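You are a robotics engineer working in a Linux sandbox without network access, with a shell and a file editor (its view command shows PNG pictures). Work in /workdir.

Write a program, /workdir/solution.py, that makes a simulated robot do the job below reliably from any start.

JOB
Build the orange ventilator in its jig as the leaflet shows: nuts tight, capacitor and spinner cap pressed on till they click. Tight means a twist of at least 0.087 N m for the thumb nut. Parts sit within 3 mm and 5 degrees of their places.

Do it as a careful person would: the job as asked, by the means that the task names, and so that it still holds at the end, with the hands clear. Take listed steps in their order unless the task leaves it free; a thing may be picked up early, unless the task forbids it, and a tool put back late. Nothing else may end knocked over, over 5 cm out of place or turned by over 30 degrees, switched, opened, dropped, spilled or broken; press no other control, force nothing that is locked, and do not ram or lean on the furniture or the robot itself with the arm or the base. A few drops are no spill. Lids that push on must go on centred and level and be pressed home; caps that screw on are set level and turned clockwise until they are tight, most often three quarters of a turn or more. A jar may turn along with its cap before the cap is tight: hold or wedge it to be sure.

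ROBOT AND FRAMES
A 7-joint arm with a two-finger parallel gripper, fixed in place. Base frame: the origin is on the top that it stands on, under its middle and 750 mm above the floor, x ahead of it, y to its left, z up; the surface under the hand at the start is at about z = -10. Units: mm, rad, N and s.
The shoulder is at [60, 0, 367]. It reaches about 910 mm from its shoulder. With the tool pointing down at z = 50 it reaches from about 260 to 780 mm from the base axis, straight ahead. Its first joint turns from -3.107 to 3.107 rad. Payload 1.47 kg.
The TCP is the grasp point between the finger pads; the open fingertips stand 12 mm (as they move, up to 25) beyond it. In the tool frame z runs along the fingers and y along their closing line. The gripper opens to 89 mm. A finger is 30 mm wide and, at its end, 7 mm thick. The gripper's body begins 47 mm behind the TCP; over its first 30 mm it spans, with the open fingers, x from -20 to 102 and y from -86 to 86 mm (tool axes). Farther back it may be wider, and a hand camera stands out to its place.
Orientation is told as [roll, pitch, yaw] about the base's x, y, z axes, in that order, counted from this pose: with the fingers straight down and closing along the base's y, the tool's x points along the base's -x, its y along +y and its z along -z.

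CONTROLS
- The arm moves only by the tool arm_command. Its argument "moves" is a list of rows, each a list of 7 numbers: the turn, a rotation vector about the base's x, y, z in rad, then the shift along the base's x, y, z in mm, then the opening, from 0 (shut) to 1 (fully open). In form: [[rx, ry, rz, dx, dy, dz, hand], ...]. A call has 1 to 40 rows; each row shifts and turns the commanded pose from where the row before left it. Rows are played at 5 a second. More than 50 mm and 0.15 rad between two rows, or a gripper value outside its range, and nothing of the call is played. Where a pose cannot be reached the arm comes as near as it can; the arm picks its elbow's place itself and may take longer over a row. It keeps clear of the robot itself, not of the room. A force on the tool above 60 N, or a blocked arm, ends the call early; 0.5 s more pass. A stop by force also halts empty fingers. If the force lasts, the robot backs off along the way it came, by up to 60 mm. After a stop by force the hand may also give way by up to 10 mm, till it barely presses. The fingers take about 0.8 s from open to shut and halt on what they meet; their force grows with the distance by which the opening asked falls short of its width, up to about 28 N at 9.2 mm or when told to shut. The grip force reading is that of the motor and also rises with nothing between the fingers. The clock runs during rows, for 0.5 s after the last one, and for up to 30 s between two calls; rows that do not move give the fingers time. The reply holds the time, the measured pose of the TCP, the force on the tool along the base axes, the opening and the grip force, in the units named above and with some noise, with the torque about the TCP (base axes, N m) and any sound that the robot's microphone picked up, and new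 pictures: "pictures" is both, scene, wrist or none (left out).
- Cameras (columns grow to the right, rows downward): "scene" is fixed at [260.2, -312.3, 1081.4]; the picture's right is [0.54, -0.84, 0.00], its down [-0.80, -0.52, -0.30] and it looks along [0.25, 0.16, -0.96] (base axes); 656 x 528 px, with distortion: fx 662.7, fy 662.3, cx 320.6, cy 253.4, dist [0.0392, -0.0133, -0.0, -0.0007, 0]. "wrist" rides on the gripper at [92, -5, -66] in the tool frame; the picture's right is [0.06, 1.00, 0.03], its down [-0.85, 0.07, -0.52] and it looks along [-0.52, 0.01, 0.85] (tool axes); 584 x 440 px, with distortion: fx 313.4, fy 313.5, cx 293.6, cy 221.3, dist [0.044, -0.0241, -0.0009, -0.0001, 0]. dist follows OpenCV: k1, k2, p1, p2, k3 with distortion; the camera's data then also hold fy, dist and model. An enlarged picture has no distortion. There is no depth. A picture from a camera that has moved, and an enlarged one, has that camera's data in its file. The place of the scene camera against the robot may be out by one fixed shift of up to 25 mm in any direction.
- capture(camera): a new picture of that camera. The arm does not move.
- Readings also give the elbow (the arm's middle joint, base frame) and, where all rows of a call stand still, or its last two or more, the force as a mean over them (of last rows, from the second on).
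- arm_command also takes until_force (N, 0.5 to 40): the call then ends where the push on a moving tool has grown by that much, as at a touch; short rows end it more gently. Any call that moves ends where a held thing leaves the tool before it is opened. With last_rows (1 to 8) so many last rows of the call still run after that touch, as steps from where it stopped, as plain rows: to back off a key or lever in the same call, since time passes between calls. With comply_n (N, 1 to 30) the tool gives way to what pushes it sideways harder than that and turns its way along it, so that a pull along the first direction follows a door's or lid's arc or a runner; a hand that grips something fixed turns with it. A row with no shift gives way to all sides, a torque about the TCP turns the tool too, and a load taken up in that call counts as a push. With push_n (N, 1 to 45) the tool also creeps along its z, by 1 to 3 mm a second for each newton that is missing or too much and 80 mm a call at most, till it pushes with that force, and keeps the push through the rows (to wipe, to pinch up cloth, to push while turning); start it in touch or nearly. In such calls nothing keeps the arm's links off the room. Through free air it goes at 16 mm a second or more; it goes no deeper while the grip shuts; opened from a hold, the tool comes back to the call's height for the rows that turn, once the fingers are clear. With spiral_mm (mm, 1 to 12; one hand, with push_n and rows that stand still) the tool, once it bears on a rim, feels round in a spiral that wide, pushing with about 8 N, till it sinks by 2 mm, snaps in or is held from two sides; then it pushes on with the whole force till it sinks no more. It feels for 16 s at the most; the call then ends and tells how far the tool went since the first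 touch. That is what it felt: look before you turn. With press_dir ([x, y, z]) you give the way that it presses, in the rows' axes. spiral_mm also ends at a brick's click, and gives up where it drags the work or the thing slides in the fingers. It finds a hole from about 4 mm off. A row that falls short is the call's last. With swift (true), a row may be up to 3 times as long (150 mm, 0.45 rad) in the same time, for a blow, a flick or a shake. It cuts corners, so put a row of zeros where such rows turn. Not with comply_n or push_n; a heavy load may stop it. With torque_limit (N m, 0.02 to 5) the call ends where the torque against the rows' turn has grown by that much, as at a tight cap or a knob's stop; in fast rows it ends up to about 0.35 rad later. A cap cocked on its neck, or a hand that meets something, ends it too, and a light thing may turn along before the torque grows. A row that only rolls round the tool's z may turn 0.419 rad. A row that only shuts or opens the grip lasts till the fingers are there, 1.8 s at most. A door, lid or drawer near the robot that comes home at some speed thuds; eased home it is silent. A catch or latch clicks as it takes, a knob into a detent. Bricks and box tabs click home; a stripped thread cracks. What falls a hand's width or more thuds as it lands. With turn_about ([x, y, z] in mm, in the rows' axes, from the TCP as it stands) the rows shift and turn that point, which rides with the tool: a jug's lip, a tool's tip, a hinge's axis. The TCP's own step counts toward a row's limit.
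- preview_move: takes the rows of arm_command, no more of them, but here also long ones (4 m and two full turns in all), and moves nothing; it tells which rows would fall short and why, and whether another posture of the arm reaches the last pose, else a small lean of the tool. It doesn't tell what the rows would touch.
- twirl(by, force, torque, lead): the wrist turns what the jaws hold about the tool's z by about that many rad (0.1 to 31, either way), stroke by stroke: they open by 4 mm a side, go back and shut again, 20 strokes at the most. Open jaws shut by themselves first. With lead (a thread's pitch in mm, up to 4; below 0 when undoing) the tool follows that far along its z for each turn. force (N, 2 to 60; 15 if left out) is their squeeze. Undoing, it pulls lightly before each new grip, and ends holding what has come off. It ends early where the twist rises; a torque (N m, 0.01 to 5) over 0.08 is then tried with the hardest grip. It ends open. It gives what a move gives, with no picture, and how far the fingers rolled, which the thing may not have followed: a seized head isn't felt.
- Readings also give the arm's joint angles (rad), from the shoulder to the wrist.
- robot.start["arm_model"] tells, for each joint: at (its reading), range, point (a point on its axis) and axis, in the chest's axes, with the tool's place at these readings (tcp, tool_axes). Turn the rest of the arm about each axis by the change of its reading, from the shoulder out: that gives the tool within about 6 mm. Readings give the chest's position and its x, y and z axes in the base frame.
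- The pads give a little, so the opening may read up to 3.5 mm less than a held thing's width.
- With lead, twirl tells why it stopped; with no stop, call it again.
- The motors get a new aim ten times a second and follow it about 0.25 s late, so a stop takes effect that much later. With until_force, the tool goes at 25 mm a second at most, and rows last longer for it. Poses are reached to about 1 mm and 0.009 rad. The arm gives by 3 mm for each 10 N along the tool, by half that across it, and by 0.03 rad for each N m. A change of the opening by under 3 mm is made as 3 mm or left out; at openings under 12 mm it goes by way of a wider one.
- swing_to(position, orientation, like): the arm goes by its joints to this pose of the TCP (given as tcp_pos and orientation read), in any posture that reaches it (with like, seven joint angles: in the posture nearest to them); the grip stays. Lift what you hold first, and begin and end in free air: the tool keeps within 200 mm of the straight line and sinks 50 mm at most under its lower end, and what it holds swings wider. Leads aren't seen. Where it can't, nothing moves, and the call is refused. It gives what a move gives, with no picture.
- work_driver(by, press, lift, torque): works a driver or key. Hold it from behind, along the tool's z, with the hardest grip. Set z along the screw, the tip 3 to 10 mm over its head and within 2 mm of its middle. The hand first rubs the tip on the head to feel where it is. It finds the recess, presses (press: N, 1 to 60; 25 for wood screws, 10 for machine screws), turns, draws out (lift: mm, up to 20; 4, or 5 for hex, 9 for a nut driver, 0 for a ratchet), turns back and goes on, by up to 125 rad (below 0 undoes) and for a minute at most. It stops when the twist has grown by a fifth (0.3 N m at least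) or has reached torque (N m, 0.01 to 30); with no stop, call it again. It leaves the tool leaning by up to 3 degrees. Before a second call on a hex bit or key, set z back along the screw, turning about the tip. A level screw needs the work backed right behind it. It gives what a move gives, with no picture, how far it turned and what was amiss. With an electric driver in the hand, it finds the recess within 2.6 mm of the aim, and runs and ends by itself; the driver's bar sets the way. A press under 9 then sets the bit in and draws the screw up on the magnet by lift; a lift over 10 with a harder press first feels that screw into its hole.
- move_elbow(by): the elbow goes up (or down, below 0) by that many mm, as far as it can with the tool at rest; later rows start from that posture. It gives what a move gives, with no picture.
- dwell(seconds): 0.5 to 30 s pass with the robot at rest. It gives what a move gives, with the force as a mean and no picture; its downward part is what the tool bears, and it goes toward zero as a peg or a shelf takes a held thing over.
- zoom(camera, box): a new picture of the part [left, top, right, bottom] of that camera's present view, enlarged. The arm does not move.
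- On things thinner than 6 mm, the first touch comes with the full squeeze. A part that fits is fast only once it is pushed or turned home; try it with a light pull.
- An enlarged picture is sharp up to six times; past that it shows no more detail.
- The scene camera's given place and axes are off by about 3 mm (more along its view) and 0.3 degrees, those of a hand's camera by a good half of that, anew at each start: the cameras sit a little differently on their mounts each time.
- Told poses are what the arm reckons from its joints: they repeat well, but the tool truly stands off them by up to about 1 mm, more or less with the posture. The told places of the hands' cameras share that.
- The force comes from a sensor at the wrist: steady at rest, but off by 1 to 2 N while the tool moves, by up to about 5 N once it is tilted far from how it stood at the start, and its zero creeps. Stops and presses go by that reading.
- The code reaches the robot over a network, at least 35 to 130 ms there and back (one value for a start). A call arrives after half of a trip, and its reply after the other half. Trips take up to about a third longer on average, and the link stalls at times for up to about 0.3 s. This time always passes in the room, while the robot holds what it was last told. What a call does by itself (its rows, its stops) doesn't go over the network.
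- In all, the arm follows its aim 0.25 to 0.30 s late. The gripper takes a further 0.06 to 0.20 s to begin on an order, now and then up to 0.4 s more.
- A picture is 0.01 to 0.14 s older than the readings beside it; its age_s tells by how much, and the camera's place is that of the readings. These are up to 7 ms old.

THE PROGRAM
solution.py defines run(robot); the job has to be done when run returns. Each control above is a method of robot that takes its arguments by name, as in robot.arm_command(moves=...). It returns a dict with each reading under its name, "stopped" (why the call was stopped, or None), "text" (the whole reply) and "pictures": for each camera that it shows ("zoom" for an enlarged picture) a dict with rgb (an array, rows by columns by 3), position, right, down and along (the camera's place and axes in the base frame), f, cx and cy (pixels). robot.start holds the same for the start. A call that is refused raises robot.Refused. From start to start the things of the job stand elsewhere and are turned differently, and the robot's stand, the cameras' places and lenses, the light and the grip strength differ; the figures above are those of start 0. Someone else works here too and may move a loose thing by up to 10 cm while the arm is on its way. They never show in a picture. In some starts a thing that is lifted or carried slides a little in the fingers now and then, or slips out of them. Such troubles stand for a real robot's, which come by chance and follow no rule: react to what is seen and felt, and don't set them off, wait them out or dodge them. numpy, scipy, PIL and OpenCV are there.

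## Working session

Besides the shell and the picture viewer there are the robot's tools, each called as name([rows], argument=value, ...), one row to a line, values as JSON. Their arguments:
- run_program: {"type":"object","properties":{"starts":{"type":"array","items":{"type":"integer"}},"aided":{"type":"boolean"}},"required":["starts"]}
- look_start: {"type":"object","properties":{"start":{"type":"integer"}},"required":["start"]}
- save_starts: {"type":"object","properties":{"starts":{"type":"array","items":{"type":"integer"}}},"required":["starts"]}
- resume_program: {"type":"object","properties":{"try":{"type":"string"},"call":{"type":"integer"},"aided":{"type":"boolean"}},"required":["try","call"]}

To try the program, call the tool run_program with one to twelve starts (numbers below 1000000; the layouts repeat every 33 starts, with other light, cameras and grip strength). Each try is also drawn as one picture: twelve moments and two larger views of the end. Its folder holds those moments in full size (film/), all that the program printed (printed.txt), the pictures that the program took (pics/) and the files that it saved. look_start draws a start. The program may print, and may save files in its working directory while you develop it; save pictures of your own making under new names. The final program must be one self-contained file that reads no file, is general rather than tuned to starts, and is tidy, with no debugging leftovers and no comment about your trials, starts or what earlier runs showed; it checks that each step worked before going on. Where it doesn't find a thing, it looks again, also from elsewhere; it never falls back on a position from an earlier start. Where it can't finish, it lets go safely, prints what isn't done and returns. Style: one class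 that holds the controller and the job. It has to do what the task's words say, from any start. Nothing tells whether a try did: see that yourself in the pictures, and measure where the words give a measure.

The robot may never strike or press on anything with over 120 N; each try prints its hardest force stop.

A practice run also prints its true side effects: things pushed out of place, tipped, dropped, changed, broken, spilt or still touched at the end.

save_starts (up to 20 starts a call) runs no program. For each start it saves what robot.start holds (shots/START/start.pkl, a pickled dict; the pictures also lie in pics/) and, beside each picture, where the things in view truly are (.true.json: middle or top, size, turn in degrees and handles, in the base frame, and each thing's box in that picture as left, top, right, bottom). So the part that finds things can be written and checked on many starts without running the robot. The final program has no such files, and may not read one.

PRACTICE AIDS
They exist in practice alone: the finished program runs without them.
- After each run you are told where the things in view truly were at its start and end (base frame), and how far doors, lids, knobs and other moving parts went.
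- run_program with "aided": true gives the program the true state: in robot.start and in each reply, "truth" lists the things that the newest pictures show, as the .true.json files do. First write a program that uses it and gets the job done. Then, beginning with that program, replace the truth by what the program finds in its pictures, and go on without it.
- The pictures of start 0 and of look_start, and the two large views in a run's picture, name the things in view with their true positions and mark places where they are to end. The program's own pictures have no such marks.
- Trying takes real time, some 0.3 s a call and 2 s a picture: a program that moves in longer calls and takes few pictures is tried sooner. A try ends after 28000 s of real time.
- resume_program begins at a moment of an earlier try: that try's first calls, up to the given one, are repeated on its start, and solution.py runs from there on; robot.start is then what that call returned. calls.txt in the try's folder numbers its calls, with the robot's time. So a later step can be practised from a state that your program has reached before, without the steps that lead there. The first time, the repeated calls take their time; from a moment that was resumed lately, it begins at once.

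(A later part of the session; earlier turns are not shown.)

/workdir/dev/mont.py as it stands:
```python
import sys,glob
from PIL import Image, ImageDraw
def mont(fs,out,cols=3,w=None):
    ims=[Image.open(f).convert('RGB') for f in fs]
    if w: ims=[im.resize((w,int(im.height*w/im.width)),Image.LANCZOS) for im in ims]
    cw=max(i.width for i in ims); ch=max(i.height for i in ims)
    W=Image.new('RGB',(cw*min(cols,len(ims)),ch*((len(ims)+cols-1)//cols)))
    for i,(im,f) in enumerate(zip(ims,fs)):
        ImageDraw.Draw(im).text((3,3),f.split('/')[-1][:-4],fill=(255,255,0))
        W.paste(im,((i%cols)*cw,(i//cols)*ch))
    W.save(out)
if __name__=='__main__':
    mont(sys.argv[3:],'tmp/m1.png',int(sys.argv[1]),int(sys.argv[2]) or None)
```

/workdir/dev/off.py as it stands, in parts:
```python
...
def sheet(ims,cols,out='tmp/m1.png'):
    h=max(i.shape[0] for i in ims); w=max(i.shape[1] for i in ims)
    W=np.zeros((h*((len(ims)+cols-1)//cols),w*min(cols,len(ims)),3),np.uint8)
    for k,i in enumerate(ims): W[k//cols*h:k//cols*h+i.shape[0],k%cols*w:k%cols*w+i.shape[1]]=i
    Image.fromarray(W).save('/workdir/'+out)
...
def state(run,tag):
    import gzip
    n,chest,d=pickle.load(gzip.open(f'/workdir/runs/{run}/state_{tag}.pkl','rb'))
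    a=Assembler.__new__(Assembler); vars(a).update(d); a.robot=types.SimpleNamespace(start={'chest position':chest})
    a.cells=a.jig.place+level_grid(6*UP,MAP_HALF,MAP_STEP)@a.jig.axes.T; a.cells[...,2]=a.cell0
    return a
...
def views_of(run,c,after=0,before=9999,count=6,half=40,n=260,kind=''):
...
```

```bash
cd /workdir && cat dev/harness.py dev/t1.py dev/t2.py dev/off.py dev/sum.sh dev/lg.sh dev/ed.py dev/build.sh; ls; ls runs 2>/dev/null | tail -30
```

```text
# ================= dev harness
import pickle, traceback, os, re, sys
np.set_printoptions(precision=2, suppress=True, linewidth=200)
LOG = open('log.txt', 'w')
def log(*a):
    print(*a, file=LOG, flush=True)
CUR = []
TRUTH = {}
NAMES = {'bronze bush': 'bush', 'wound stator': 'stator', 'motor rotor': 'rotor', 'nylon spacer': 'spacer', 'front shell': 'front shell', 'black grommet': 'grommet', 'fan impeller': 'impeller', 'thumb nut': 'nut', 'run capacitor': 'capacitor', 'spinner cap': 'cap'}
_note = Assembler.note
def note(self, reply):
    CUR[:] = [self]; return _note(self, reply)
Assembler.note = note
def err(r):
    if not CUR: return ''
    a = CUR[0]; ax = Rotation.from_euler('xyz', r['orientation']).as_matrix() @ TOOL_DOWN
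    return f" e{(r['tcp_pos'] - a.aim).round(1).tolist()} r{(turn_vector(ax @ a.aim_axes.T) * 1e3).round().astype(int).tolist()}".replace(', ', ',')
class Counting:
    def __init__(s, robot, n=0, chest=None):
        s._r, s.n, s.start, s.Refused = robot, n, robot.start, robot.Refused
    def __getattr__(s, name):
        f = getattr(s._r, name)
        def call(**k):
            s.n += 1
            try:
                r = f(**k)
            except s._r.Refused as e:
                log(f'#{s.n} {name} REFUSED', str(e)[:200]); raise
            if name in ('zoom', 'capture'): TRUTH['last'] = r.get('truth')
            else:
                extra = [l for l in r['text'].split('\n') if not re.match(r'(time|tcp_pos|orientation|wrist_force|ft_torque|finger_gap|grip_force|joint angles|elbow|chest|joints allow|mean force|truth)', l)]
                o = {a: b for a, b in k.items() if a not in ('moves', 'position', 'orientation', 'like', 'press_dir')}
                log(f"#{s.n} t{r['time']:.0f} {name[:5]}{len(k.get('moves', []))} {o or ''} p{r['tcp_pos']}{err(r)} F{r['wrist_force']} gap{r['finger_gap']} gf{r['grip_force']} q3={r['joint angles'][2]:.1f}", ' | '.join(extra)[:400])
            return r
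        return call
_fit = fit
FITS = [0]
def snap(rgb, w=420):
    FITS[0] += 1
    cv2.imwrite(f'f{FITS[0]:03d}.jpg', cv2.resize(rgb, (w, rgb.shape[0] * w // rgb.shape[1]), interpolation=cv2.INTER_AREA)[..., ::-1]); return FITS[0]
def fit(views, outline, pose, *a, **k):
    r = _fit(views, outline, pose, *a, **k)
    who = sys._getframe(1).f_code.co_name
    if who in ('recognise', 'scan_jig', '<listcomp>'): return r
    im = views[0].rgb.copy()
    for u, v in drawn(views[0], outline, r)[1]:
        cv2.circle(im, (int(u * 16), int(v * 16)), 20, (255, 0, 255), -1, cv2.LINE_AA, 4)
    n = snap(im); t = ''
    name = [k for k, v in KINDS.items() if v.outline is outline]
    try:
        c = placed(r, KINDS[name[0]].height / 2 * UP); L = TRUTH['last']; L = L['things'] if isinstance(L, dict) else L
        x = min([x for x in L if NAMES.get(x['name']) == name[0]], key=lambda x: np.linalg.norm(x['centre'] - c))
        t = f"true-est {(x['centre'] - c).round(1)} tilt {x['tilt']} foot {x['foot_top_z'][0]}"
    except Exception: pass
    log(f'  f{n} {who} {name[0] if name else ""} m{r.match:.2f} at {r.place} moved {r.place - pose.place} turn {np.degrees(turn_vector(r.axes @ pose.axes.T)).round(1)} s{r.scale:.3f} {t}')
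    return r
def traced(name, after=None, before=None):
    f = getattr(Assembler, name)
    def g(self, *a, **k):
        if before: log(before(self, *a, **k))
        r = f(self, *a, **k)
        if after: log(after(self, r, *a, **k))
        return r
    setattr(Assembler, name, g)
def things_text(a):
    return ' '.join(f"{t.name}({t.points.mean(0)[0]:.0f},{t.points.mean(0)[1]:.0f}{',p%.0f' % np.degrees(pitch_of(t.pose.axes)) if t.name and abs(pitch_of(t.pose.axes)) > .3 else ''})" for t in a.things)
traced('identify', lambda a, r, m, size, t: f"  id size {size:.0f} at {m[:2]} -> {r.name} {r.pose.match if r.name else 0:.2f}")
traced('survey', lambda a, r: '  things ' + things_text(a))
traced('take', lambda a, w, t: f"  took {t.name} off {np.degrees(wrap(w.offset)):.0f} lean {w.lean:.2f} tips {w.tips:.1f} pitch {w.pitch} gap {a.gap} held {a.held.place}")
traced('put', lambda a, r, s: f"  put {s.name} foot {a.foot_height():.1f} (home {s.home}) aside {(a.held_pose().place - a.seated(s, 0).place)[:2]}")
traced('feel_table', lambda a, r: f"  table {a.table:.2f} scale {a.scale:.3f} fix {a.mount_fix}")
traced('do', before=lambda a, s: f"== STEP {[k for k, x in enumerate(STEPS) if x is s][0]} {s.name}")
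_T = Trouble.__init__
def _Ti(self, text, final=False):
    log('  !! TROUBLE', text); _T(self, text, final)
Trouble.__init__ = _Ti
def lean_views(x):
    if isinstance(x, SimpleNamespace) and hasattr(x, 'tones'): x.tones = None; x.edges = {}
    elif isinstance(x, dict): [lean_views(v) for v in x.values()]
    elif isinstance(x, (list, tuple)): [lean_views(v) for v in x]
    return x
def save_state(a, tag):
    d = {k: v for k, v in vars(a).items() if k not in ('robot', 'reply', 'cells') and not callable(v)}
    d['clutter'] = np.float32(d['clutter']); d['cell0'] = None if a.cells is None else a.cells[0, 0, 2]
    import gzip; pickle.dump((a.robot.n, a.robot.start['chest position'], lean_views(d)), gzip.open(f'state_{tag}.pkl', 'wb'))
    log(f'== state {tag} at call {a.robot.n}')
def load_state(robot, path):
    import gzip; n, chest, d = pickle.load(gzip.open(path, 'rb'))
    a = Assembler.__new__(Assembler); vars(a).update(d)
    a.robot = Counting(robot, n); a.reply = robot.start; CUR[:] = [a]
    a.cells = a.jig.place + level_grid(6 * UP, MAP_HALF, MAP_STEP) @ a.jig.axes.T; a.cells[..., 2] = a.cell0
    return a
def guarded(f):
    def run(robot):
        try:
            f(robot)
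        except Exception:
            log(traceback.format_exc()); print(traceback.format_exc()[-500:])
    return run
def peek(a, z=60, side=2, half=75):
    a.opening = 89; a.look_at(a.jig.place + z * UP, 230, bearing(a.jig.place[:2] - SHOULDER) + side); v = a.close_up(a.jig.place + z * UP, half)
    log('  peek f%d' % snap(v.rgb, 600)); return v
def prepare(robot):
    a = Assembler(Counting(robot)); a.attempt(a.find_jig); a.attempt(a.survey); a.attempt(a.feel_table); save_state(a, 0); return a
def seen_seated(a, step):
    part = KINDS[step.name]
    if step.name in ('impeller', 'front shell'): return
    pose = a.seated(step, step.home - step.travel, 0)
    fit([a.view_of(part.outline, pose, 8)], part.outline, pose, freedom(across=0.5, up=3))
def steps(a, which):
    for k in which:
        a.attempt(a.do, STEPS[k]); seen_seated(a, STEPS[k]); save_state(a, k + 1)
traced('scan_jig', lambda a, r, n: '  scan_jig ' + str([(((t.pose.place - a.jig.place) @ a.jig.axes).round(), round(t.pose.match, 2), round(pitch_of(t.pose.axes))) for t in a.named(n)]))
traced('do', lambda a, r, s: save_state(a, [k for k, x in enumerate(STEPS) if x is s][0] + 1) or '')
traced('feel_table', lambda a, r: save_state(a, 0) or '')
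def ending(a):
    peek(a, 80, 2.2, 85); peek(a, 80, -1.2, 85); a.withdraw()
@guarded
def run(robot):
    a = Assembler(Counting(robot)); a.build(); ending(a)
@guarded
def run(robot):
    a = load_state(robot, '/workdir/runs/039_start10/state_15.pkl'); a.aim_axes = np.eye(3); a.note(robot.start); a.opening = 0
    z0 = a.tcp[2]
    for k in range(14):
        a.move(a.aim - 1.5 * UP, rest=2); log('T', a.reply['ft_torque'])
        if a.force[2] > 22 or a.tcp[2] < z0 - 12: break
    a.close_up(a.tcp - 20 * UP, 60); log([(t['name'], t['tilt'], t['yaw']) for t in TRUTH['last'] if t['name'] in ('motor rotor', 'fan impeller', 'rear shell')] if isinstance(TRUTH['last'], list) else TRUTH['last'])
import sys,pickle,glob,os,types,numpy as np
src=''.join(open(f).read() for f in sorted(glob.glob('/workdir/src/*.py')))
exec(src)
np.set_printoptions(precision=2, suppress=True, linewidth=160)
def fake(s):
    st=pickle.load(open(f'/workdir/shots/{s}/start.pkl','rb'))
    return Assembler(types.SimpleNamespace(start=st))
import json
from PIL import Image
from scipy.optimize import least_squares
def pic(run,n,fix=None):
    f=[g for g in glob.glob(f'/workdir/runs/{run}/pics/*.json') if int(os.path.basename(g).split('_')[0])==n and 'true' not in g][0]
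    d=json.load(open(f)); d['rgb']=np.array(Image.open(f[:-5]+'.png').convert('RGB'))
    v=make_view(d); return v if fix is None else remount(v,fix)
def overlay(v,ol,p,w=None):
    im=v.rgb.copy()
    for u,t in drawn(v,ol,p)[1]: cv2.circle(im,(int(u*16),int(t*16)),16,(255,0,255),-1,cv2.LINE_AA,4)
    return im if w is None else cv2.resize(im,(w,im.shape[0]*w//im.shape[1]),interpolation=cv2.INTER_AREA)
def sheet(ims,cols,out='tmp/m1.png'):
    h=max(i.shape[0] for i in ims); w=max(i.shape[1] for i in ims)
    W=np.zeros((h*((len(ims)+cols-1)//cols),w*min(cols,len(ims)),3),np.uint8)
    for k,i in enumerate(ims): W[k//cols*h:k//cols*h+i.shape[0],k%cols*w:k%cols*w+i.shape[1]]=i
    Image.fromarray(W).save('/workdir/'+out)
def dims(views,make,d0,poses,sig=1.5,reaches=(14,10,7,5,3,2,2),yaw=False):
    d0=np.array(d0,float); n=len(d0); x=np.zeros(n+3*len(views))
    def st(x,i): return make(*(d0+x[:n])),shifted(poses[i],np.r_[x[n+3*i:n+3*i+2],0,0,0,x[n+3*i+2]*.02*yaw,0])
    for reach in reaches:
        M=[]
        for i,v in enumerate(views):
            ol,p=st(x,i); eye=(v.eye-p.place)@p.axes/p.scale
            e=ol(eye); px=project(v,placed(p,e[:,:3])); al=project(v,placed(p,e[:,:3]+.05*e[:,3:]))-px; nr=unit(al[:,::-1]*[1,-1]+1e-12)
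            off,ok=edge_offsets(v,px,nr,reach); ok&=in_frame(v,px,2); M.append((eye,px+off[:,None]*nr,nr,ok))
        def res(x):
            R=[x/sig*.3]
            for i,(v,(eye,seen,nr,ok)) in enumerate(zip(views,M)):
                ol,p=st(x,i); e=ol(eye)
                R.append(((project(v,placed(p,e[:,:3]))-seen)*nr).sum(1)[ok] if len(e)==len(seen) else np.full(ok.sum(),50.))
            return np.concatenate(R)
        x=least_squares(res,x,loss='cauchy',f_scale=max(.6,reach/5),diff_step=None,x_scale=1).x
    print('dims',d0+x[:n],'shifts',x[n:].round(1),'inliers',(np.abs(res(x))<1.2).mean().round(2))
    return [overlay(v,*st(x,i),380) for i,v in enumerate(views)]
def joint(items,d0,pose,sig,mount=(2,2,2,.003,.003,.003),reaches=(12,9,7,5,3,2,2),zsig=0):
    d0=np.array(d0,float); n=len(d0); sg=np.r_[sig,2,2,zsig,.02,mount]; x=np.zeros(len(sg))
    def st(x):
        y=x*sg; return d0+y[:n],shifted(pose,np.r_[y[n:n+3],0,0,y[n+3],0]),y[n+4:]
    for reach in reaches:
        M=[]; d,p,fx=st(x)
        for v,make in items:
            tones(v); w=remount(v,fx); eye=(w.eye-p.place)@p.axes/p.scale
            e=make(d)(eye); px=project(w,placed(p,e[:,:3])); al=project(w,placed(p,e[:,:3]+.05*e[:,3:]))-px; nr=unit(al[:,::-1]*[1,-1]+1e-12)
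            k=max(1,v.focal[0]/np.linalg.norm(v.eye-p.place-60*UP)/5)
            off,ok=edge_offsets(w,px,nr,reach*k); ok&=in_frame(w,px,2); M.append((eye,px+off[:,None]*nr,nr,ok,k))
        def res(x):
            d,p,fx=st(x)
            return np.concatenate([x]+[((project(remount(v,fx),placed(p,make(d)(eye)[:,:3]))-seen)*nr).sum(1)[ok]/k for (v,make),(eye,seen,nr,ok,k) in zip(items,M)])
        x=least_squares(res,x,loss='cauchy',f_scale=max(.6,reach/5)).x
    d,p,fx=st(x); print('dims',d,'place',p.place,'fix',fx[:3],fx[3:]*1e3,'inl',(np.abs(res(x))<1.2).mean().round(2))
    return [overlay(remount(v,fx),make(d),p,380) for v,make in items]
NAMES = {'bronze bush': 'bush', 'wound stator': 'stator', 'motor rotor': 'rotor', 'nylon spacer': 'spacer', 'front shell': 'front shell', 'black grommet': 'grommet', 'fan impeller': 'impeller', 'thumb nut': 'nut', 'run capacitor': 'capacitor', 'spinner cap': 'cap'}
def truth(s):
    return [dict(t,name=NAMES[t['name']]) for t in json.load(open(f'/workdir/shots/{s}/pics/000_scene.true.json'))['things']]
def load(s,run='021'):
    return pickle.load(open(f'/workdir/runs/{run}_start{s}/data.pkl','rb'))
def patch(v,place,half,n=64):
    c=project(v,place); k=half*v.focal[0]/((place-v.eye)@v.axes[:,2])
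    M=np.float32([[n/2/k,0,n/2-c[0]*n/2/k],[0,n/2/k,n/2-c[1]*n/2/k]])
    return cv2.warpAffine(cv2.GaussianBlur(v.rgb,(0,0),max(.3,k/n*.8)),M,(n,n))
def state(run,tag):
    import gzip
    n,chest,d=pickle.load(gzip.open(f'/workdir/runs/{run}/state_{tag}.pkl','rb'))
    a=Assembler.__new__(Assembler); vars(a).update(d); a.robot=types.SimpleNamespace(start={'chest position':chest})
    a.cells=a.jig.place+level_grid(6*UP,MAP_HALF,MAP_STEP)@a.jig.axes.T; a.cells[...,2]=a.cell0
    return a
def mapimg(a,marks=(),k=0.7):
    g=level_grid([300,0,0],750,1/k)[::-1]; c=a.cell_of(g)
    inside=(np.abs((g-a.cells[len(a.cells)//2,len(a.cells)//2])@a.jig.axes)[...,:2]<MAP_HALF).all(-1)
    im=np.where(a.bare[c],200,np.where(a.seen[c],90,30))*inside; im=np.dstack([im]*3).astype(np.uint8)
    px=lambda p:(int((p[0]+450)*k),int((750-p[1])*k))
    for p in sorted(a.obstacles().tolist(),key=lambda p:p[2]):
        h=np.clip((p[2]-a.table)/280,0,1); cv2.circle(im,px(p),0,(int(255*h),int(160*(1-h)),int(255*(1-h))),-1)
    for p in marks: cv2.circle(im,px(p),5,(255,255,0),2)
    cv2.circle(im,px(SHOULDER),4,(0,255,0),-1)
    return im
def views_of(run,c,after=0,before=9999,count=6,half=40,n=260,kind=''):
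    out=[]
    for f in glob.glob(f'/workdir/runs/{run}/pics/*{kind}.json'):
        k=int(os.path.basename(f).split('_')[0])
        if 'true' in f or not after<=k<=before: continue
        v=pic(run,k)
        if in_frame(v,project(v,np.array(c,float)),8): out.append((k,v))
    out.sort(key=lambda x:x[0]); ims=[]
    for k,v in out[:count]:
        im=patch(v,np.array(c,float),half,n); cv2.putText(im,str(k),(3,14),0,.5,(255,255,0),1); ims.append(im)
    return ims
#!/bin/bash
# one-paragraph summary of runs
for r in "$@"; do python3 - $r <<'P'
import sys,re
L=open(f'/workdir/runs/{sys.argv[1]}/log.txt').read().split('\n'); out=[]; n=0; t=0; hard=0; call=0
for l in L:
    m=re.match(r'#(\d+) t(\d+)',l)
    if m: call,t=m.groups()
    if m and 'until_force' in l and ': 8.0' not in l: n+=1
    m=re.search(r'hardest at (\d+)',l)
    if m and int(m[1])>hard: hard=int(m[1]); out.append(f'<HARD {hard} #{call}>')
    if 'heard' in l and 'thud' in l: out.append(f'<thud #{call}>')
    if l.startswith('== STEP'): out.append('|'+l.split()[2])
    if l.startswith('  took'):
        n=0; w=l.split(); 
        if w[w.index('pitch')+1]!='None': out.append('mv')
    if l.startswith('  put'): out.append(f"p{n}:{re.search(r'foot (\S+)',l)[1]}" if n>1 else '')
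    if 'TROUBLE' in l: out.append(f'<{l[13:]} #{call}>')
    if 'Traceback' in l or 'REFUSED' in l: out.append('<<'+l[:80])
print(sys.argv[1],f't{t}',' '.join(x for x in out if x))
P
done
#!/bin/bash
# compact log: lg.sh RUN WIDTH FROM TO
sed -e 's/stops so far: [0-9]*, the hardest at [0-9]* N[ |]*//' runs/$1/log.txt | grep -vE "^#[0-9]+ t[0-9]+ (arm_c[0-9]+|swing0) +(\{'until_force': 4.0\} )?p.* F\[-?[01]\.[0-9], -?[01]\.[0-9], -?[0-9]\.[0-9]\] gap[0-9.]+ gf[0-9.-]+ q3=[-0-9.]+ *$" | sed -n "/${3:-.}/,/${4:-NEVER}/p" | sed -e 's/the force on the tool changed by as much as was asked.*lies[^|]*/F/' -e "s/{'until_force': /{uf/" -e 's/  */ /g' -e 's/ turn \[ *-\?0\. -\?0\. -\?0\. *\]//' -e 's/ at \[[^]]*\]//' -e 's/, /,/g' -e 's/ r\[[^]]*\]//' -e 's/ gf[-0-9.]*//' -e 's/ s[01]\.[0-9]*//' -e 's/true-est/T/' -e 's/ tilt 0//' -e 's/ foot -\?[0-9.]*$//' -e 's/ moved//' -e 's/stopped in row/st/' -e 's/arm_c/c/' -e 's/ q3=-\?0\.[0-3]//' -e 's/^ //' | cut -c1-${2:-200}
def sub(p, old, new):
    p='/workdir/src/'+p; s=open(p).read(); assert s.count(old)==1,(p,s.count(old),old[:60]); open(p,'w').write(s.replace(old,new))
def between(p, a, b, new):
    p='/workdir/src/'+p; s=open(p).read(); i=s.index(a); j=s.index(b,i+1) if b else len(s); open(p,'w').write(s[:i]+new+s[j:])
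#!/bin/bash
cd /workdir; cat src/*.py "$@" > solution.py; python3 -m py_compile solution.py
__pycache__
dev
pics
runs
shots
solution.py
src
start0
tmp
023_start0
024_start0
025_start0
026_start0
026_start8
027_start0
027_start8
028_start8
029_start8
030_start8
031_start8
032_start0
032_start8
033_start1
033_start2
033_start3
033_start4
034_start5
034_start6
034_start7
034_start9
035_start9
036_start9
037_start9
038_start9
039_start10
039_start11
039_start12
039_start18
040_start10
```

```bash
cd /workdir && dev/lg.sh 039_start10 220 "STEP 6" "STEP 7"; echo; dev/lg.sh 039_start11 220 "STEP 3" "NEVER" | head -60
```

```text
== STEP 6 front shell
#266 t470 c2 {uf8.0} p[645.3,139.5,246.0] e[-0.7,-0.2,-0.0] F[0.4,0.8,-0.5] gap88.8 
#270 t478 c2 {uf8.0} p[670.2,119.3,98.9] e[-0.3,0.2,0.2] F[0.5,0.3,-0.3] gap68.0 
f44 measure front shell m0.80 [ 0.83 -0.95 0. ] T [-0.3 -0.1 0.2]
#273 t482 c5 {uf3.0} p[671.6,118.0,49.1] e[0.3,-0.1,-0.3] F[0.6,0.2,-0.5] gap40.0 
f45 take front shell m0.62 [-0.32 -0.17 0. ] T [0. 0.1 0.2]
took front shell off -45 lean 0.00 tips 33.8 pitch None gap 27.5 held [-0.33 -0.22 58.07]
#279 t492 c2 {uf8.0} p[471.4,79.9,206.0] e[-0.2,0.6,0.3] F[0.7,-0.1,-1.5] gap27.5 
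f46 check_load front shell m0.48 [-0.42 0.08 -1.06] turn [ 0.4 0.4 -0. ] T [ 0. -0.2 0.6]
f47 check_load front shell m0.47 [-0.42 0.11 -1.05] turn [ 0.4 0.4 -0. ] T [ 0. -0.3 0.6]
f48 sight_seat m0.55 [-0.91 -0.04 0. ] turn [0. 0. 0.2] 
#283 t501 c40 {uf12.0} p[471.2,79.6,125.8] e[0.5,0.0,31.1] F[0.5,0.4,0.0] gap27.5 st 33: F
#285 t504 c15 {uf12.0} p[471.7,79.9,125.6] e[1.0,0.3,30.9] F[0.5,-0.2,0.0] gap27.5 st 7: F
f49 check_load front shell m0.48 [-0.24 0.04 -0.29] turn [0.2 0.2 0. ] T [0.5 0.1 0.3]
f50 check_load front shell m0.45 [-0.24 0.03 -0.28] turn [0.2 0.2 0. ] T [0.5 0.1 0.3]
#288 t507 c15 {uf12.0} p[472.3,79.6,125.8] e[1.5,0.8,30.8] F[0.2,0.2,0.2] gap27.5 st 6: F
#290 t509 c15 {uf12.0} p[472.8,81.4,125.8] e[1.4,0.7,30.8] F[0.3,0.0,0.2] gap27.5 st 6: F
#292 t512 c15 {uf12.0} p[470.9,79.7,125.5] e[1.5,0.1,30.5] F[0.4,0.0,0.1] gap27.5 st 6: F
#294 t515 c15 {uf12.0} p[473.2,79.6,125.5] e[1.3,0.6,30.5] F[0.4,0.7,0.0] gap27.5 st 7: F
#296 t518 c15 {uf12.0} p[471.5,82.2,125.5] e[1.2,0.9,30.5] F[0.6,0.1,0.6] gap27.5 st 6: F
#298 t520 c15 {uf12.0} p[470.9,78.5,126.3] e[1.0,0.2,31.3] F[0.5,0.2,-1.3] gap27.5 st 6: F
#300 t523 c15 {uf12.0} p[473.8,80.7,125.1] e[1.4,0.3,30.1] F[0.6,0.3,0.5] gap27.5 st 7: F
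#302 t526 c15 {uf12.0} p[470.0,80.3,125.0] e[1.1,-0.2,30.0] F[0.4,-0.1,0.3] gap27.5 st 6: F
#304 t529 c15 {uf12.0} p[473.3,78.5,126.7] e[1.7,0.6,31.7] F[0.6,0.6,-0.1] gap27.5 st 6: F
#306 t532 c15 {uf12.0} p[473.5,82.6,126.6] e[2.1,0.7,31.6] F[0.0,-0.1,-0.7] gap27.5 st 6: F
#308 t534 c15 {uf12.0} p[469.4,78.3,126.4] e[0.8,-0.3,31.4] F[0.5,0.3,-1.2] gap27.5 st 7: F
#310 t537 c15 {uf12.0} p[474.4,79.0,124.2] e[1.2,-0.2,29.2] F[0.6,0.4,0.0] gap27.5 st 7: F
#312 t540 c14 {uf12.0} p[470.1,81.8,125.8] e[0.9,-0.1,30.8] F[0.7,0.6,0.2] gap27.5 st 6: F
#314 t543 c15 {uf12.0} p[471.0,77.2,125.2] e[0.7,0.2,30.2] F[0.1,0.5,-0.7] gap27.5 st 7: F
!! TROUBLE the front shell does not go into its seat
#318 t553 c6 {uf8.0} p[335.5,336.5,69.0] e[1.0,0.1,0.4] F[0.6,0.2,-1.2] gap27.5 
f51 check_load front shell m0.51 [-0.12 -0.03 0.96] turn [ 0. 0.2 -0. ] T [ 0.5 -0.1 0.8]
f52 check_load front shell m0.51 [-0.11 -0.04 0.95] turn [ 0. 0.1 -0. ] T [ 0.5 -0.1 0.8]
#321 t556 c8 {uf2.5} p[334.8,336.4,49.1] e[0.3,-0.1,4.4] F[0.2,0.1,-0.5] gap27.5 st 8: F
== STEP 6 front shell
#325 t563 c2 {uf8.0} p[309.7,356.0,245.3] e[-0.3,-0.8,-0.7] F[0.2,0.4,-0.1] gap88.8 
#328 t570 c2 {uf8.0} p[334.0,336.3,98.7] e[-0.5,0.1,-0.1] F[0.3,0.0,-0.1] gap67.5 
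f53 measure front shell m0.64 [0.49 0.62 0. ] turn [0. 0. 0.8] T [ 0. -0.8 0.2]
#331 t574 c5 {uf3.0} p[334.7,336.5,49.5] e[-0.3,-0.3,0.1] F[0.2,-0.2,-0.4] gap39.7 
f54 take front shell m0.47 [-0.31 -0.07 0. ] turn [ 0. 0. -0.2] T [ 0.3 -0.7 0.2]
took front shell off 45 lean 0.00 tips 33.8 pitch None gap 27.5 held [-0.1 -0.16 58.37]
#337 t583 c2 {uf8.0} p[470.5,78.9,206.5] e[-0.0,-0.4,0.5] F[0.3,0.4,-1.3] gap27.5 
f55 check_load front shell m0.51 [-0.19 -0.37 0.28] turn [-0.4 0.4 -0. ] T [0.3 0. 0.1]
f56 check_load front shell m0.49 [-0.19 -0.37 0.24] turn [-0.5 0.4 -0. ] T [0.3 0. 0.1]
f57 sight_seat m0.52 [0.3 0.26 0. ] turn [ 0. 0. -0.3] 
#341 t591 c40 {uf12.0} p[471.4,80.3,124.4] e[0.8,0.8,30.7] F[0.2,0.3,0.2] gap27.5 st 31: F
#343 t594 c15 {uf12.0} p[471.3,79.7,124.3] e[0.7,0.2,30.6] F[0.6,0.4,0.6] gap27.5 st 7: F
f58 check_load front shell m0.51 [-0.23 -0.54 0.37] turn [-0.6 0.6 -0. ] T [ 0.2 -0.8 -0.1]
f59 check_load front shell m0.52 [-0.21 -0.54 0.39] turn [-0.6 0.6 -0. ] T [ 0.2 -0.8 -0.1]
#346 t597 c15 {uf12.0} p[471.6,78.9,124.5] e[1.2,0.5,31.2] F[0.6,0.1,0.4] gap27.5 st 6: F
#348 t600 c15 {uf12.0} p[472.3,80.8,124.6] e[1.3,0.5,31.3] F[-0.3,-0.3,0.3] gap27.5 st 6: F
#350 t602 c15 {uf12.0} p[469.9,79.5,124.4] e[0.9,0.3,31.1] F[0.1,0.0,0.5] gap27.5 st 6: F
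#352 t605 c15 {uf12.0} p[471.7,78.8,124.4] e[0.2,0.1,31.1] F[-0.3,0.5,0.9] gap27.5 st 6: F
#354 t608 c15 {uf12.0} p[470.8,80.7,124.2] e[0.9,-0.2,30.9] F[0.6,-0.3,0.0] gap27.5 st 6: F
#356 t611 c15 {uf12.0} p[470.3,77.8,124.4] e[0.8,-0.1,31.1] F[0.8,0.0,0.3] gap27.5 st 6: F
#358 t613 c15 {uf12.0} p[473.4,80.6,124.4] e[1.4,0.5,31.1] F[0.0,-0.1,0.3] gap27.5 st 6: F
#360 t616 c15 {uf12.0} p[470.4,81.3,124.4] e[1.9,1.1,31.1] F[0.2,-0.4,0.9] gap27.5 st 6: F
#362 t619 c15 {uf12.0} p[472.6,77.2,126.0] e[1.4,-0.3,32.7] F[0.5,0.5,0.1] gap27.5 st 6: F
#364 t622 c16 {uf12.0} p[474.7,81.9,125.2] e[3.8,0.3,31.9] F[0.2,0.4,-1.1] gap27.5 st 7: F
#366 t624 c16 {uf12.0} p[469.8,78.9,124.5] e[1.6,0.7,31.2] F[0.8,-0.2,0.9] gap27.5 st 7: F
#368 t627 c15 {uf12.0} p[473.5,78.1,124.5] e[0.7,-0.7,31.2] F[0.3,0.4,0.1] gap27.5 st 6: F
#370 t630 c15 {uf12.0} p[470.0,82.6,126.0] e[1.3,1.0,32.7] F[0.7,0.1,0.4] gap27.5 st 6: F
#372 t633 c16 {uf12.0} p[470.8,76.3,126.1] e[0.9,-0.3,32.8] F[0.7,0.5,0.3] gap27.5 st 7: F
!! TROUBLE the front shell does not go into its seat
#376 t643 c6 {uf8.0} p[334.4,335.7,67.0] e[0.5,-0.0,0.0] F[0.6,0.2,-0.8] gap27.5 
f60 check_load front shell m0.52 [-0.37 -0.01 -0.22] turn [-0.3 0.3 -0. ] T [ 0.3 -0.2 0.4]
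f61 check_load front shell m0.50 [-0.37 -0.03 -0.22] turn [-0.3 0.3 -0. ] T [ 0.3 -0.2 0.4]
#379 t646 c8 {uf2.5} p[334.0,335.2,49.5] e[-0.0,-0.2,5.3] F[0.8,0.1,0.1] gap27.5 st 8: F
== STEP 6 front shell
#383 t654 c2 {uf8.0} p[310.1,357.0,245.6] e[0.0,0.1,-0.4] F[0.4,1.1,0.1] gap88.8 
#386 t662 c2 {uf8.0} p[335.7,336.1,98.8] e[1.2,-0.1,0.2] F[0.9,0.7,-0.1] gap68.0 
f62 measure front shell m0.61 [-0.08 -0.65 0. ] turn [ 0. 0. -0.3] T [ 0.6 -0.5 0.2]
#389 t665 c5 {uf3.0} p[334.8,335.6,49.8] e[0.4,0.1,0.4] F[0.8,0.1,-0.1] gap40.0 
f63 take front shell m0.50 [ 0.46 -0.08 0. ] turn [ 0. 0. -0.1] T [ 0.1 -0.4 0.2]
took front shell off 45 lean 0.00 tips 33.8 pitch None gap 27.5 held [ 0. -0.18 58.67]
#395 t673 c2 {uf8.0} p[471.2,80.2,206.2] e[0.2,0.2,-0.1] F[0.8,0.2,-1.1] gap27.5 
f64 check_load front shell m0.54 [-0.22 0.14 0.4 ] turn [ 0.2 0.3 -0. ] T [ 0.2 0.2 -0.4]
f65 check_load front shell m0.55 [-0.22 0.13 0.39] turn [ 0.2 0.3 -0. ] T [ 0.2 0.2 -0.4]
f66 sight_seat m0.60 [0.02 0.15 0. ] turn [0. 0. 0.1] 
#399 t682 c40 {uf12.0} p[472.5,80.9,124.9] e[1.5,0.6,31.0] F[0.3,-0.4,0.7] gap27.5 st 32: F
#401 t684 c15 {uf12.0} p[472.3,81.5,124.8] e[1.3,1.2,30.9] F[0.2,0.1,0.4] gap27.5 st 6: F
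f67 check_load front shell m0.46 [-0.09 0.27 -0.18] turn [ 0.3 0.3 -0. ] T [-0.3 -0.3 0.1]
f68 check_load front shell m0.45 [-0.08 0.28 -0.18] turn [ 0.3 0.3 -0. ] T [-0.3 -0.3 0.1]
#404 t687 c15 {uf12.0} p[471.7,79.3,124.9] e[0.9,0.0,30.9] F[0.9,0.2,0.0] gap27.5 st 6: F
#406 t690 c15 {uf12.0} p[473.0,81.9,124.8] e[1.6,0.7,30.8] F[0.6,0.1,0.5] gap27.5 st 6: F
#408 t693 c15 {uf12.0} p[470.5,80.4,124.5] e[1.0,0.3,30.5] F[1.5,-0.2,0.7] gap27.5 st 6: F
#410 t696 c15 {uf12.0} p[473.0,80.0,124.4] e[1.1,0.5,30.4] F[0.3,0.0,0.6] gap27.5 st 6: F
#412 t698 c15 {uf12.0} p[470.6,81.6,124.4] e[0.3,-0.2,30.4] F[1.2,0.1,0.8] gap27.5 st 6: F
#414 t701 c15 {uf12.0} p[470.5,79.1,124.2] e[0.5,0.3,30.2] F[0.6,0.0,0.8] gap27.5 st 7: F
#416 t704 c14 {uf12.0} p[473.9,81.3,124.0] e[1.4,0.4,30.0] F[0.2,-0.3,0.3] gap27.5 st 6: F
#418 t707 c15 {uf12.0} p[470.7,81.3,124.4] e[1.8,0.3,30.4] F[0.4,-0.3,0.8] gap27.5 st 6: F
#420 t709 c15 {uf12.0} p[472.8,78.6,124.5] e[1.2,0.2,30.5] F[1.1,0.8,0.4] gap27.5 st 7: F
#422 t712 c15 {uf12.0} p[472.7,82.6,125.8] e[1.3,0.2,31.8] F[0.5,0.1,-0.2] gap27.5 st 6: F
#424 t715 c16 {uf12.0} p[470.4,79.6,124.1] e[1.7,0.5,30.1] F[1.5,-0.1,0.1] gap27.5 st 7: F
#426 t718 c15 {uf12.0} p[473.6,80.8,124.2] e[0.4,1.1,30.2] F[0.2,0.2,0.2] gap27.5 st 6: F
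#428 t720 c15 {uf12.0} p[471.7,83.0,125.3] e[2.5,0.5,31.3] F[0.5,-0.1,-1.1] gap27.5 st 6: F
#430 t723 c15 {uf12.0} p[471.2,77.5,125.1] e[0.8,-0.0,31.1] F[1.0,0.6,-0.8] gap27.5 st 6: F
!! TROUBLE the front shell does not go into its seat
#434 t733 c6 {uf8.0} p[335.6,337.3,67.9] e[0.0,-0.5,0.2] F[0.8,0.0,-1.1] gap27.2 
f69 check_load front shell m0.47 [ 0.26 -0.01 0.75] turn [-0.1 -0.4 0. ] T [ 0.1 -0.1 0.2] tilt 1
f70 check_load front shell m0.46 [ 0.27 -0.02 0.72] turn [-0.1 -0.4 0. ] T [ 0.1 -0.1 0.3] tilt 1
#437 t736 c8 {uf2.5} p[336.3,337.8,49.6] e[0.6,0.0,5.7] F[0.5,0.4,0.6] gap27.2 st 8: F
== STEP 6 front shell
#442 t745 c2 {uf8.0} p[311.9,358.2,246.0] e[0.5,-0.1,-0.0] F[0.3,0.8,0.3] gap88.8 
#445 t753 c2 {uf8.0} p[336.2,337.4,99.5] e[0.4,-0.3,0.8] F[1.0,0.2,-0.2] gap67.5 
f71 measure front shell m0.56 [0.27 0.16 0. ] turn [ 0. 0. -0.6] T [-0.1 -0.8 0.2]
#448 t757 c5 {uf3.0} p[336.8,337.3,49.1] e[0.7,-0.5,-0.3] F[0.7,0.4,0.0] gap39.7 
f72 take front shell m0.46 [ 0.59 -0.02 0. ] turn [ 0. 0. -0.2] T [ 0.3 -0.8 0.2]
took front shell off 135 lean 0.00 tips 33.8 pitch None gap 27.2 held [ 0.6 -0.02 58.07]
#455 t766 c2 {uf8.0} p[470.5,80.1,206.1] e[0.0,0.0,0.4] F[0.6,0.1,-1.0] gap27.2 
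f73 check_load front shell m0.45 [-0.13 0.12 0.9 ] turn [0.2 0.2 0. ] T [-0.8 -0. -0.3]
f74 check_load front shell m0.44 [-0.12 0.12 0.91] turn [0.2 0.2 0. ] T [-0.8 -0. -0.4]
f75 sight_seat m0.56 [0.24 0.29 0. ] turn [ 0. 0. -0.2] 
#459 t777 c40 {uf12.0} p[472.1,80.6,98.3] e[1.4,0.2,5.5] F[0.0,0.1,0.4] gap27.2 st 40: F
put front shell foot 51.1 (home 50.4) aside [1.57 0.14]
== state 7 at call 461

== STEP 7 grommet

== STEP 3 rotor
#185 t335 c2 {uf8.0} p[362.6,-105.8,252.2] e[0.2,-0.1,0.1] F[0.0,0.5,0.2] gap88.7 
#188 t340 c6 {uf8.0} p[423.2,-98.9,99.6] e[-0.3,0.4,0.1] F[0.2,0.4,0.9] gap81.6 
f27 measure rotor m0.62 [1.68 2.76 0. ] turn [ 0. -0. 0.1] T [0.2 0.2 0.4] tilt 90
#191 t345 c10 {uf3.0} p[425.7,-97.2,26.9] e[0.8,-0.7,-0.2] F[0.3,0.4,0.8] gap53.7 
f28 take rotor m0.69 [ 0.74 -0.37 0. ] T [-0.7 -0.5 0.4] tilt 90
took rotor off -90 lean 0.00 tips 7.0 pitch 1.5707963267948963 gap 40.8 held [-21.7 -0.03 10.43]
#198 t362 c13 {uf8.0} p[417.9,61.0,45.1] e[0.0,0.3,0.4] F[0.2,0.6,-3.2] gap40.8 
f29 check_load rotor m0.73 [ 0.02 -0.03 -0.22] turn [ 0.2 -0. -0. ] T [-0.3 1.1 0.7] tilt 90
f30 check_load rotor m0.72 [ 0.02 -0.04 -0.19] turn [ 0.2 -0. -0. ] T [-0.3 1.1 0.7] tilt 90
#201 t366 c8 {uf2.5} p[417.9,60.8,27.0] e[0.0,-0.0,5.0] F[0.4,0.2,-2.3] gap40.8 st 8: F
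#206 t379 c7 {uf8.0} p[417.4,13.4,102.1] e[0.2,0.1,-0.8] F[0.3,0.4,0.8] gap48.3 
f31 measure rotor m0.51 [-0.24 0.86 0. ] turn [ 0. 0. -0.6] T [1.5 0.5 0.7] tilt 90
#209 t384 c9 {uf3.0} p[415.8,13.8,32.3] e[-0.5,-0.3,-0.1] F[0.4,0.3,0.8] gap21.8 
f32 take rotor m0.55 [0.03 0.29 0. ] turn [ 0. 0. -0.3] T [0.7 0. 0.7] tilt 90
took rotor off 90 lean -0.87 tips 8.8 pitch None gap 9.2 held [33.12 0.34 63.41]
#215 t398 c7 {uf8.0} p[314.7,-381.6,145.2] e[-1.0,0.2,-0.7] F[0.6,0.5,-3.2] gap9.2 
f33 check_load rotor m0.29 [ 1.87 -1.65 -0.2 ] turn [-1.3 -1.4 -0. ] T [ 1.1 -1.6 -1.9] tilt 32
f34 check_load rotor m0.26 [ 3.5 -3.1 -3.73] turn [0.7 0.8 0. ] T [-2.7 1.9 0.7] tilt 32
f35 sight_seat m0.34 [ 0.11 -0.06 0. ] 
#219 t401 c20 {uf6.0} p[316.3,-381.9,126.5] e[0.5,-0.1,42.9] F[1.1,-0.1,-2.1] gap9.2 st 6: F
#221 t404 c19 {uf6.0} p[315.8,-383.0,126.0] e[-0.0,-1.2,42.4] F[0.8,0.0,-2.1] gap9.2 st 5: F
f36 check_load rotor m0.34 [-0.07 0.07 -0.13] turn [-0.1 -0.1 -0. ] T [ 1.6 -1.7 -1.5] tilt 31
f37 check_load rotor m0.29 [-4.23 3.98 0.99] turn [1.7 1.9 0. ] T [ 3.8 -3.8 -1.6] tilt 31
#224 t406 c20 {uf6.0} p[316.8,-383.7,125.1] e[0.9,-0.5,41.4] F[1.2,-0.2,-1.8] gap9.2 st 6: F
#226 t409 c19 {uf6.0} p[317.1,-381.2,126.2] e[0.4,-0.1,42.5] F[1.2,-0.3,-1.9] gap9.2 st 5: F
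#228 t411 c19 {uf6.0} p[315.7,-383.1,125.9] e[0.8,-1.1,42.2] F[1.1,0.0,-2.3] gap9.2 st 5: F
#230 t415 c20 {uf6.0} p[316.7,-383.7,113.3] e[-0.2,-0.7,29.6] F[1.0,-0.7,-2.4] gap9.2 st 9: F
#232 t417 c15 {uf6.0} p[316.6,-382.1,114.3] e[1.0,-1.6,30.6] F[1.0,-0.3,-2.5] gap9.2 st 5: F
#234 t420 c15 {uf6.0} p[316.5,-384.2,113.1] e[1.1,-1.0,29.4] F[1.6,0.1,-2.7] gap9.2 st 6: F
#236 t422 c14 {uf6.0} p[317.7,-382.6,112.8] e[0.3,-0.9,29.1] F[0.6,-0.6,-2.8] gap9.2 st 5: F
#238 t425 c14 {uf6.0} p[315.0,-382.2,114.7] e[0.9,-1.0,31.0] F[1.3,0.5,-2.7] gap9.2 st 4: F
#240 t428 c15 {uf6.0} p[318.1,-383.7,108.4] e[0.9,-0.2,24.7] F[1.0,0.2,-3.5] gap9.2 st 7: F
#242 t430 c13 {uf6.0} p[317.0,-381.1,113.4] e[0.7,-0.9,29.7] F[0.9,0.0,-3.1] gap9.2 st 4: F
#244 t432 c14 {uf6.0} p[315.2,-383.4,112.8] e[1.3,-0.2,29.1] F[1.7,0.7,-3.8] gap9.2 st 5: F
#246 t436 c15 {uf6.0} p[319.6,-382.5,102.0] e[0.8,-0.4,18.3] F[0.9,-0.6,-2.6] gap9.2 st 10: F
#248 t438 c10 {uf6.0} p[316.3,-380.8,106.3] e[2.3,-0.5,22.6] F[2.0,-1.0,-2.2] gap9.2 st 3: F
#250 t440 c12 {uf6.0} p[316.6,-384.2,102.2] e[1.0,0.6,18.5] F[1.4,0.9,-2.8] gap9.2 st 7: F
!! TROUBLE the rotor does not go into its seat
#257 t464 c19 {uf8.0} p[435.1,56.0,62.2] e[1.6,-0.7,12.2] F[0.1,0.7,-2.7] gap9.2 st 18: F
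!! TROUBLE the arm did not get where it was sent
#263 t487 c19 {uf8.0} p[424.4,7.6,63.0] e[1.3,-0.6,13.0] F[0.5,0.7,-2.9] gap9.2 st 18: F
!! TROUBLE the arm did not get where it was sent
#267 t499 c13 {uf8.0} p[484.2,-9.9,62.5] e[0.5,0.2,12.5] F[0.2,0.7,-3.0] gap9.2 st 12: F
!! TROUBLE the arm did not get where it was sent
#273 t520 c19 {uf8.0} p[433.5,59.8,113.3] e[0.0,-0.6,63.3] F[-0.3,0.4,0.4] gap0.0 st 12: the held thing left the tool; the commanded pose is now the measured one
!! TROUBLE the rotor slipped out of the fingers
== STEP 3 rotor
#277 t525 c2 {uf8.0} p[394.8,53.0,291.8] e[0.5,0.1,-0.3] F[0.3,0.7,0.7] gap88.7 
id size 27 -> None 0.00
id size 27 -> None 0.00
id size 27 -> None 0.00
id size 27 -> None 0.00
id size 26 -> None 0.00
id size 25 -> None 0.00
id size 19 -> None 0.00
id size 11 -> bush 0.80
id size 6 -> None 0.00
id size 6 -> None 0.00
id size 3 -> None 0.00
```

View /workdir/start0/pics/000_scene.png

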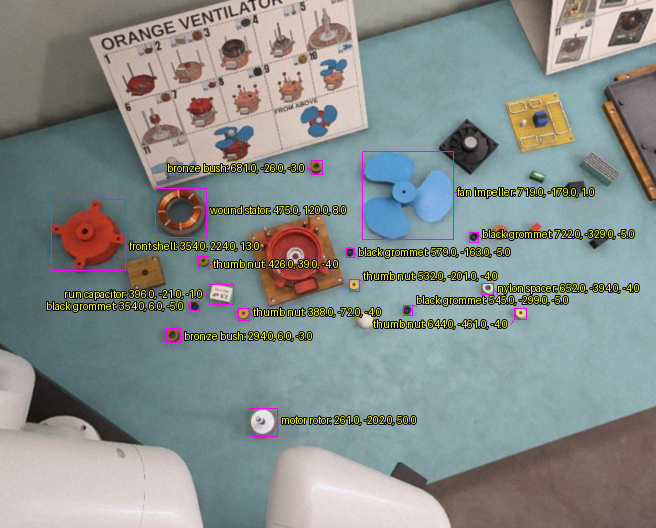

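```bash
cd /workdir && python3 dev/mont.py 3 420 runs/039_start10/f044.jpg runs/039_start10/f045.jpg runs/039_start10/f046.jpg runs/039_start10/f071.jpg runs/039_start10/f072.jpg runs/039_start10/f073.jpg runs/039_start11/f031.jpg runs/039_start11/f032.jpg runs/039_start11/f033.jpg
```

```text
(no output)
```

View /workdir/tmp/m1.png

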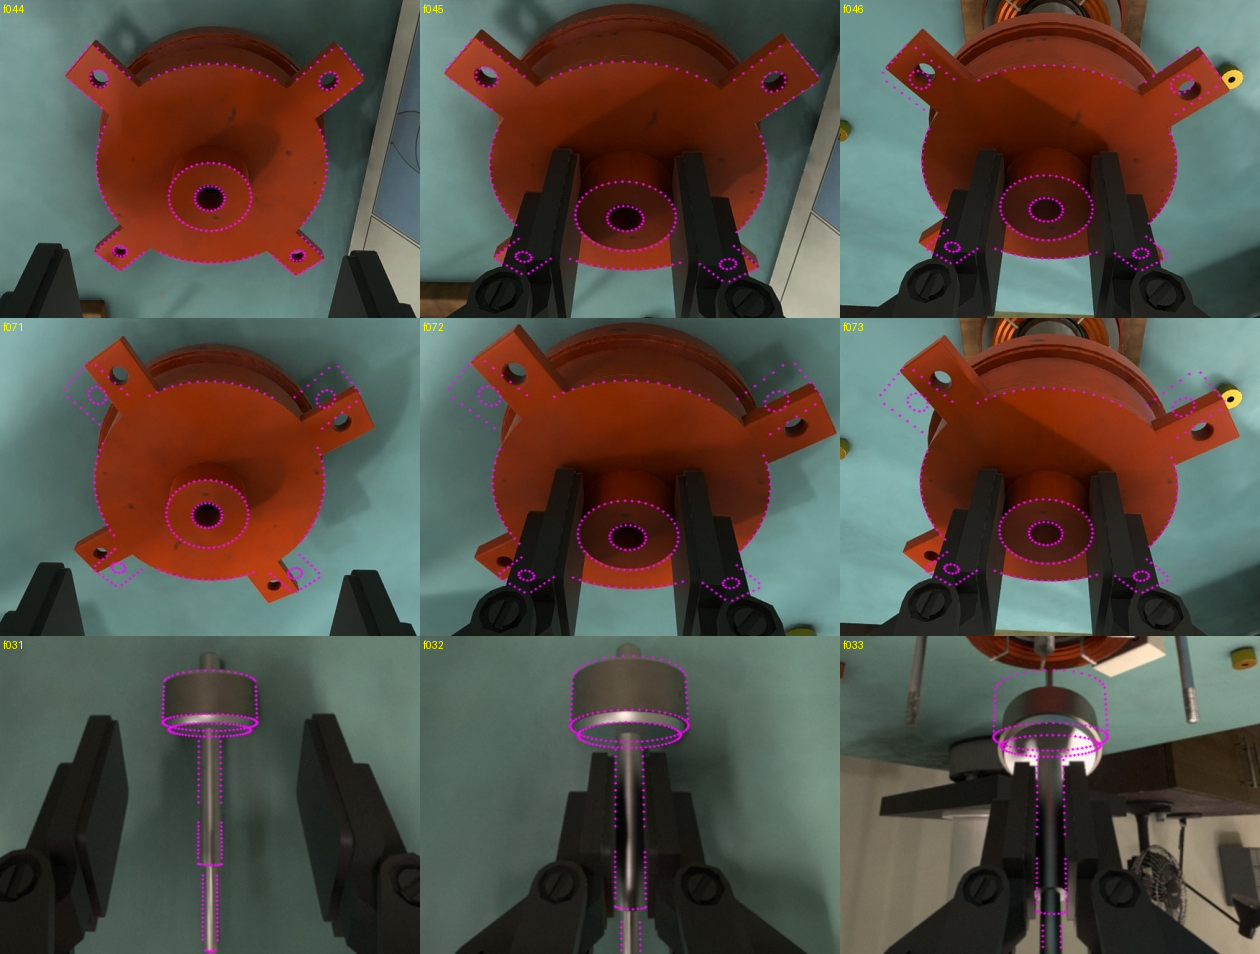

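```bash
cd /workdir && grep -n -B3 -A0 "id size 2[5-7] " runs/039_start11/log.txt | tail -24 | cut -c1-160; cat > tmp/a.py <<'E'
exec(open('dev/off.py').read())
run='039_start11'; a=state(run,3)
ims=views_of(run,(382,42,11),after=278,count=8,half=90,n=300,kind='zoom')
sheet(ims,4)
E
python3 tmp/a.py; ls runs/039_start11/pics | tail -5
```

```text
311:  id size 25 at [370.14 271.45] -> None 0.00
--
320-#293 t537 arm_c25  p[456.5, 26.7, 291.5] e[0.5,-0.4,-0.6] r[6,-3,0] F[0.8, 0.7, 0.3] gap88.7 gf0.0 q3=-0.4 
321-#294 t538 swing0  p[456.5, 26.9, 291.0] e[0.0,0.2,-0.5] r[-1,3,-2] F[0.6, 0.9, 0.6] gap88.7 gf0.1 q3=-0.4 
322-#295 t540 arm_c2 {'until_force': 8.0} p[456.6, 26.8, 292.0] e[0.6,-0.3,-0.1] r[-1,3,-2] F[0.6, 0.7, 0.8] gap88.7 gf0.1 q3=-0.4 
323:  id size 25 at [490.1  274.78] -> None 0.00
324:  id size 25 at [542.08 276.23] -> None 0.00
325:  id size 25 at [320.16 270.07] -> None 0.00
326:  id size 25 at [360.15 271.18] -> None 0.00
327:  id size 25 at [430.12 273.12] -> None 0.00
--
377-#358 t605 swing0  p[345.1, -7.2, 292.4] e[0.3,0.2,0.2] r[-1,1,0] F[-0.6, 0.6, 0.6] gap88.7 gf0.2 q3=0.0 
378-#359 t606 arm_c2 {'until_force': 8.0} p[346.3, -6.5, 292.5] e[0.4,0.3,0.4] r[0,3,-1] F[0.1, 0.6, 0.5] gap88.7 gf0.1 q3=0.0 
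379-  id size 29 at [ 350.92 -117.23] -> None 0.00
380:  id size 27 at [120.24 264.52] -> None 0.00
381:  id size 25 at [318.16 270.01] -> None 0.00
382:  id size 25 at [266.18 268.57] -> None 0.00
383:  id size 25 at [352.15 270.95] -> None 0.00
384:  id size 25 at [190.21 266.46] -> None 0.00
--
437-#427 t698 swing0  p[318.4, 51.9, 302.1] e[0.2,-0.3,0.2] r[5,3,-2] F[0.3, 0.6, 0.6] gap88.7 gf0.0 q3=0.0 
438-#428 t699 arm_c3 {'until_force': 8.0} p[319.0, 52.3, 291.1] e[-0.3,0.2,-1.0] r[4,4,-3] F[0.0, 0.5, 0.6] gap88.7 gf0.0 q3=0.0 
439-  id size 29 at [ 350.92 -117.23] -> None 0.00
440:  id size 27 at [230.2  267.57] -> None 0.00
486_wrist.png
493_zoom.json
493_zoom.png
496_zoom.json
496_zoom.png
```

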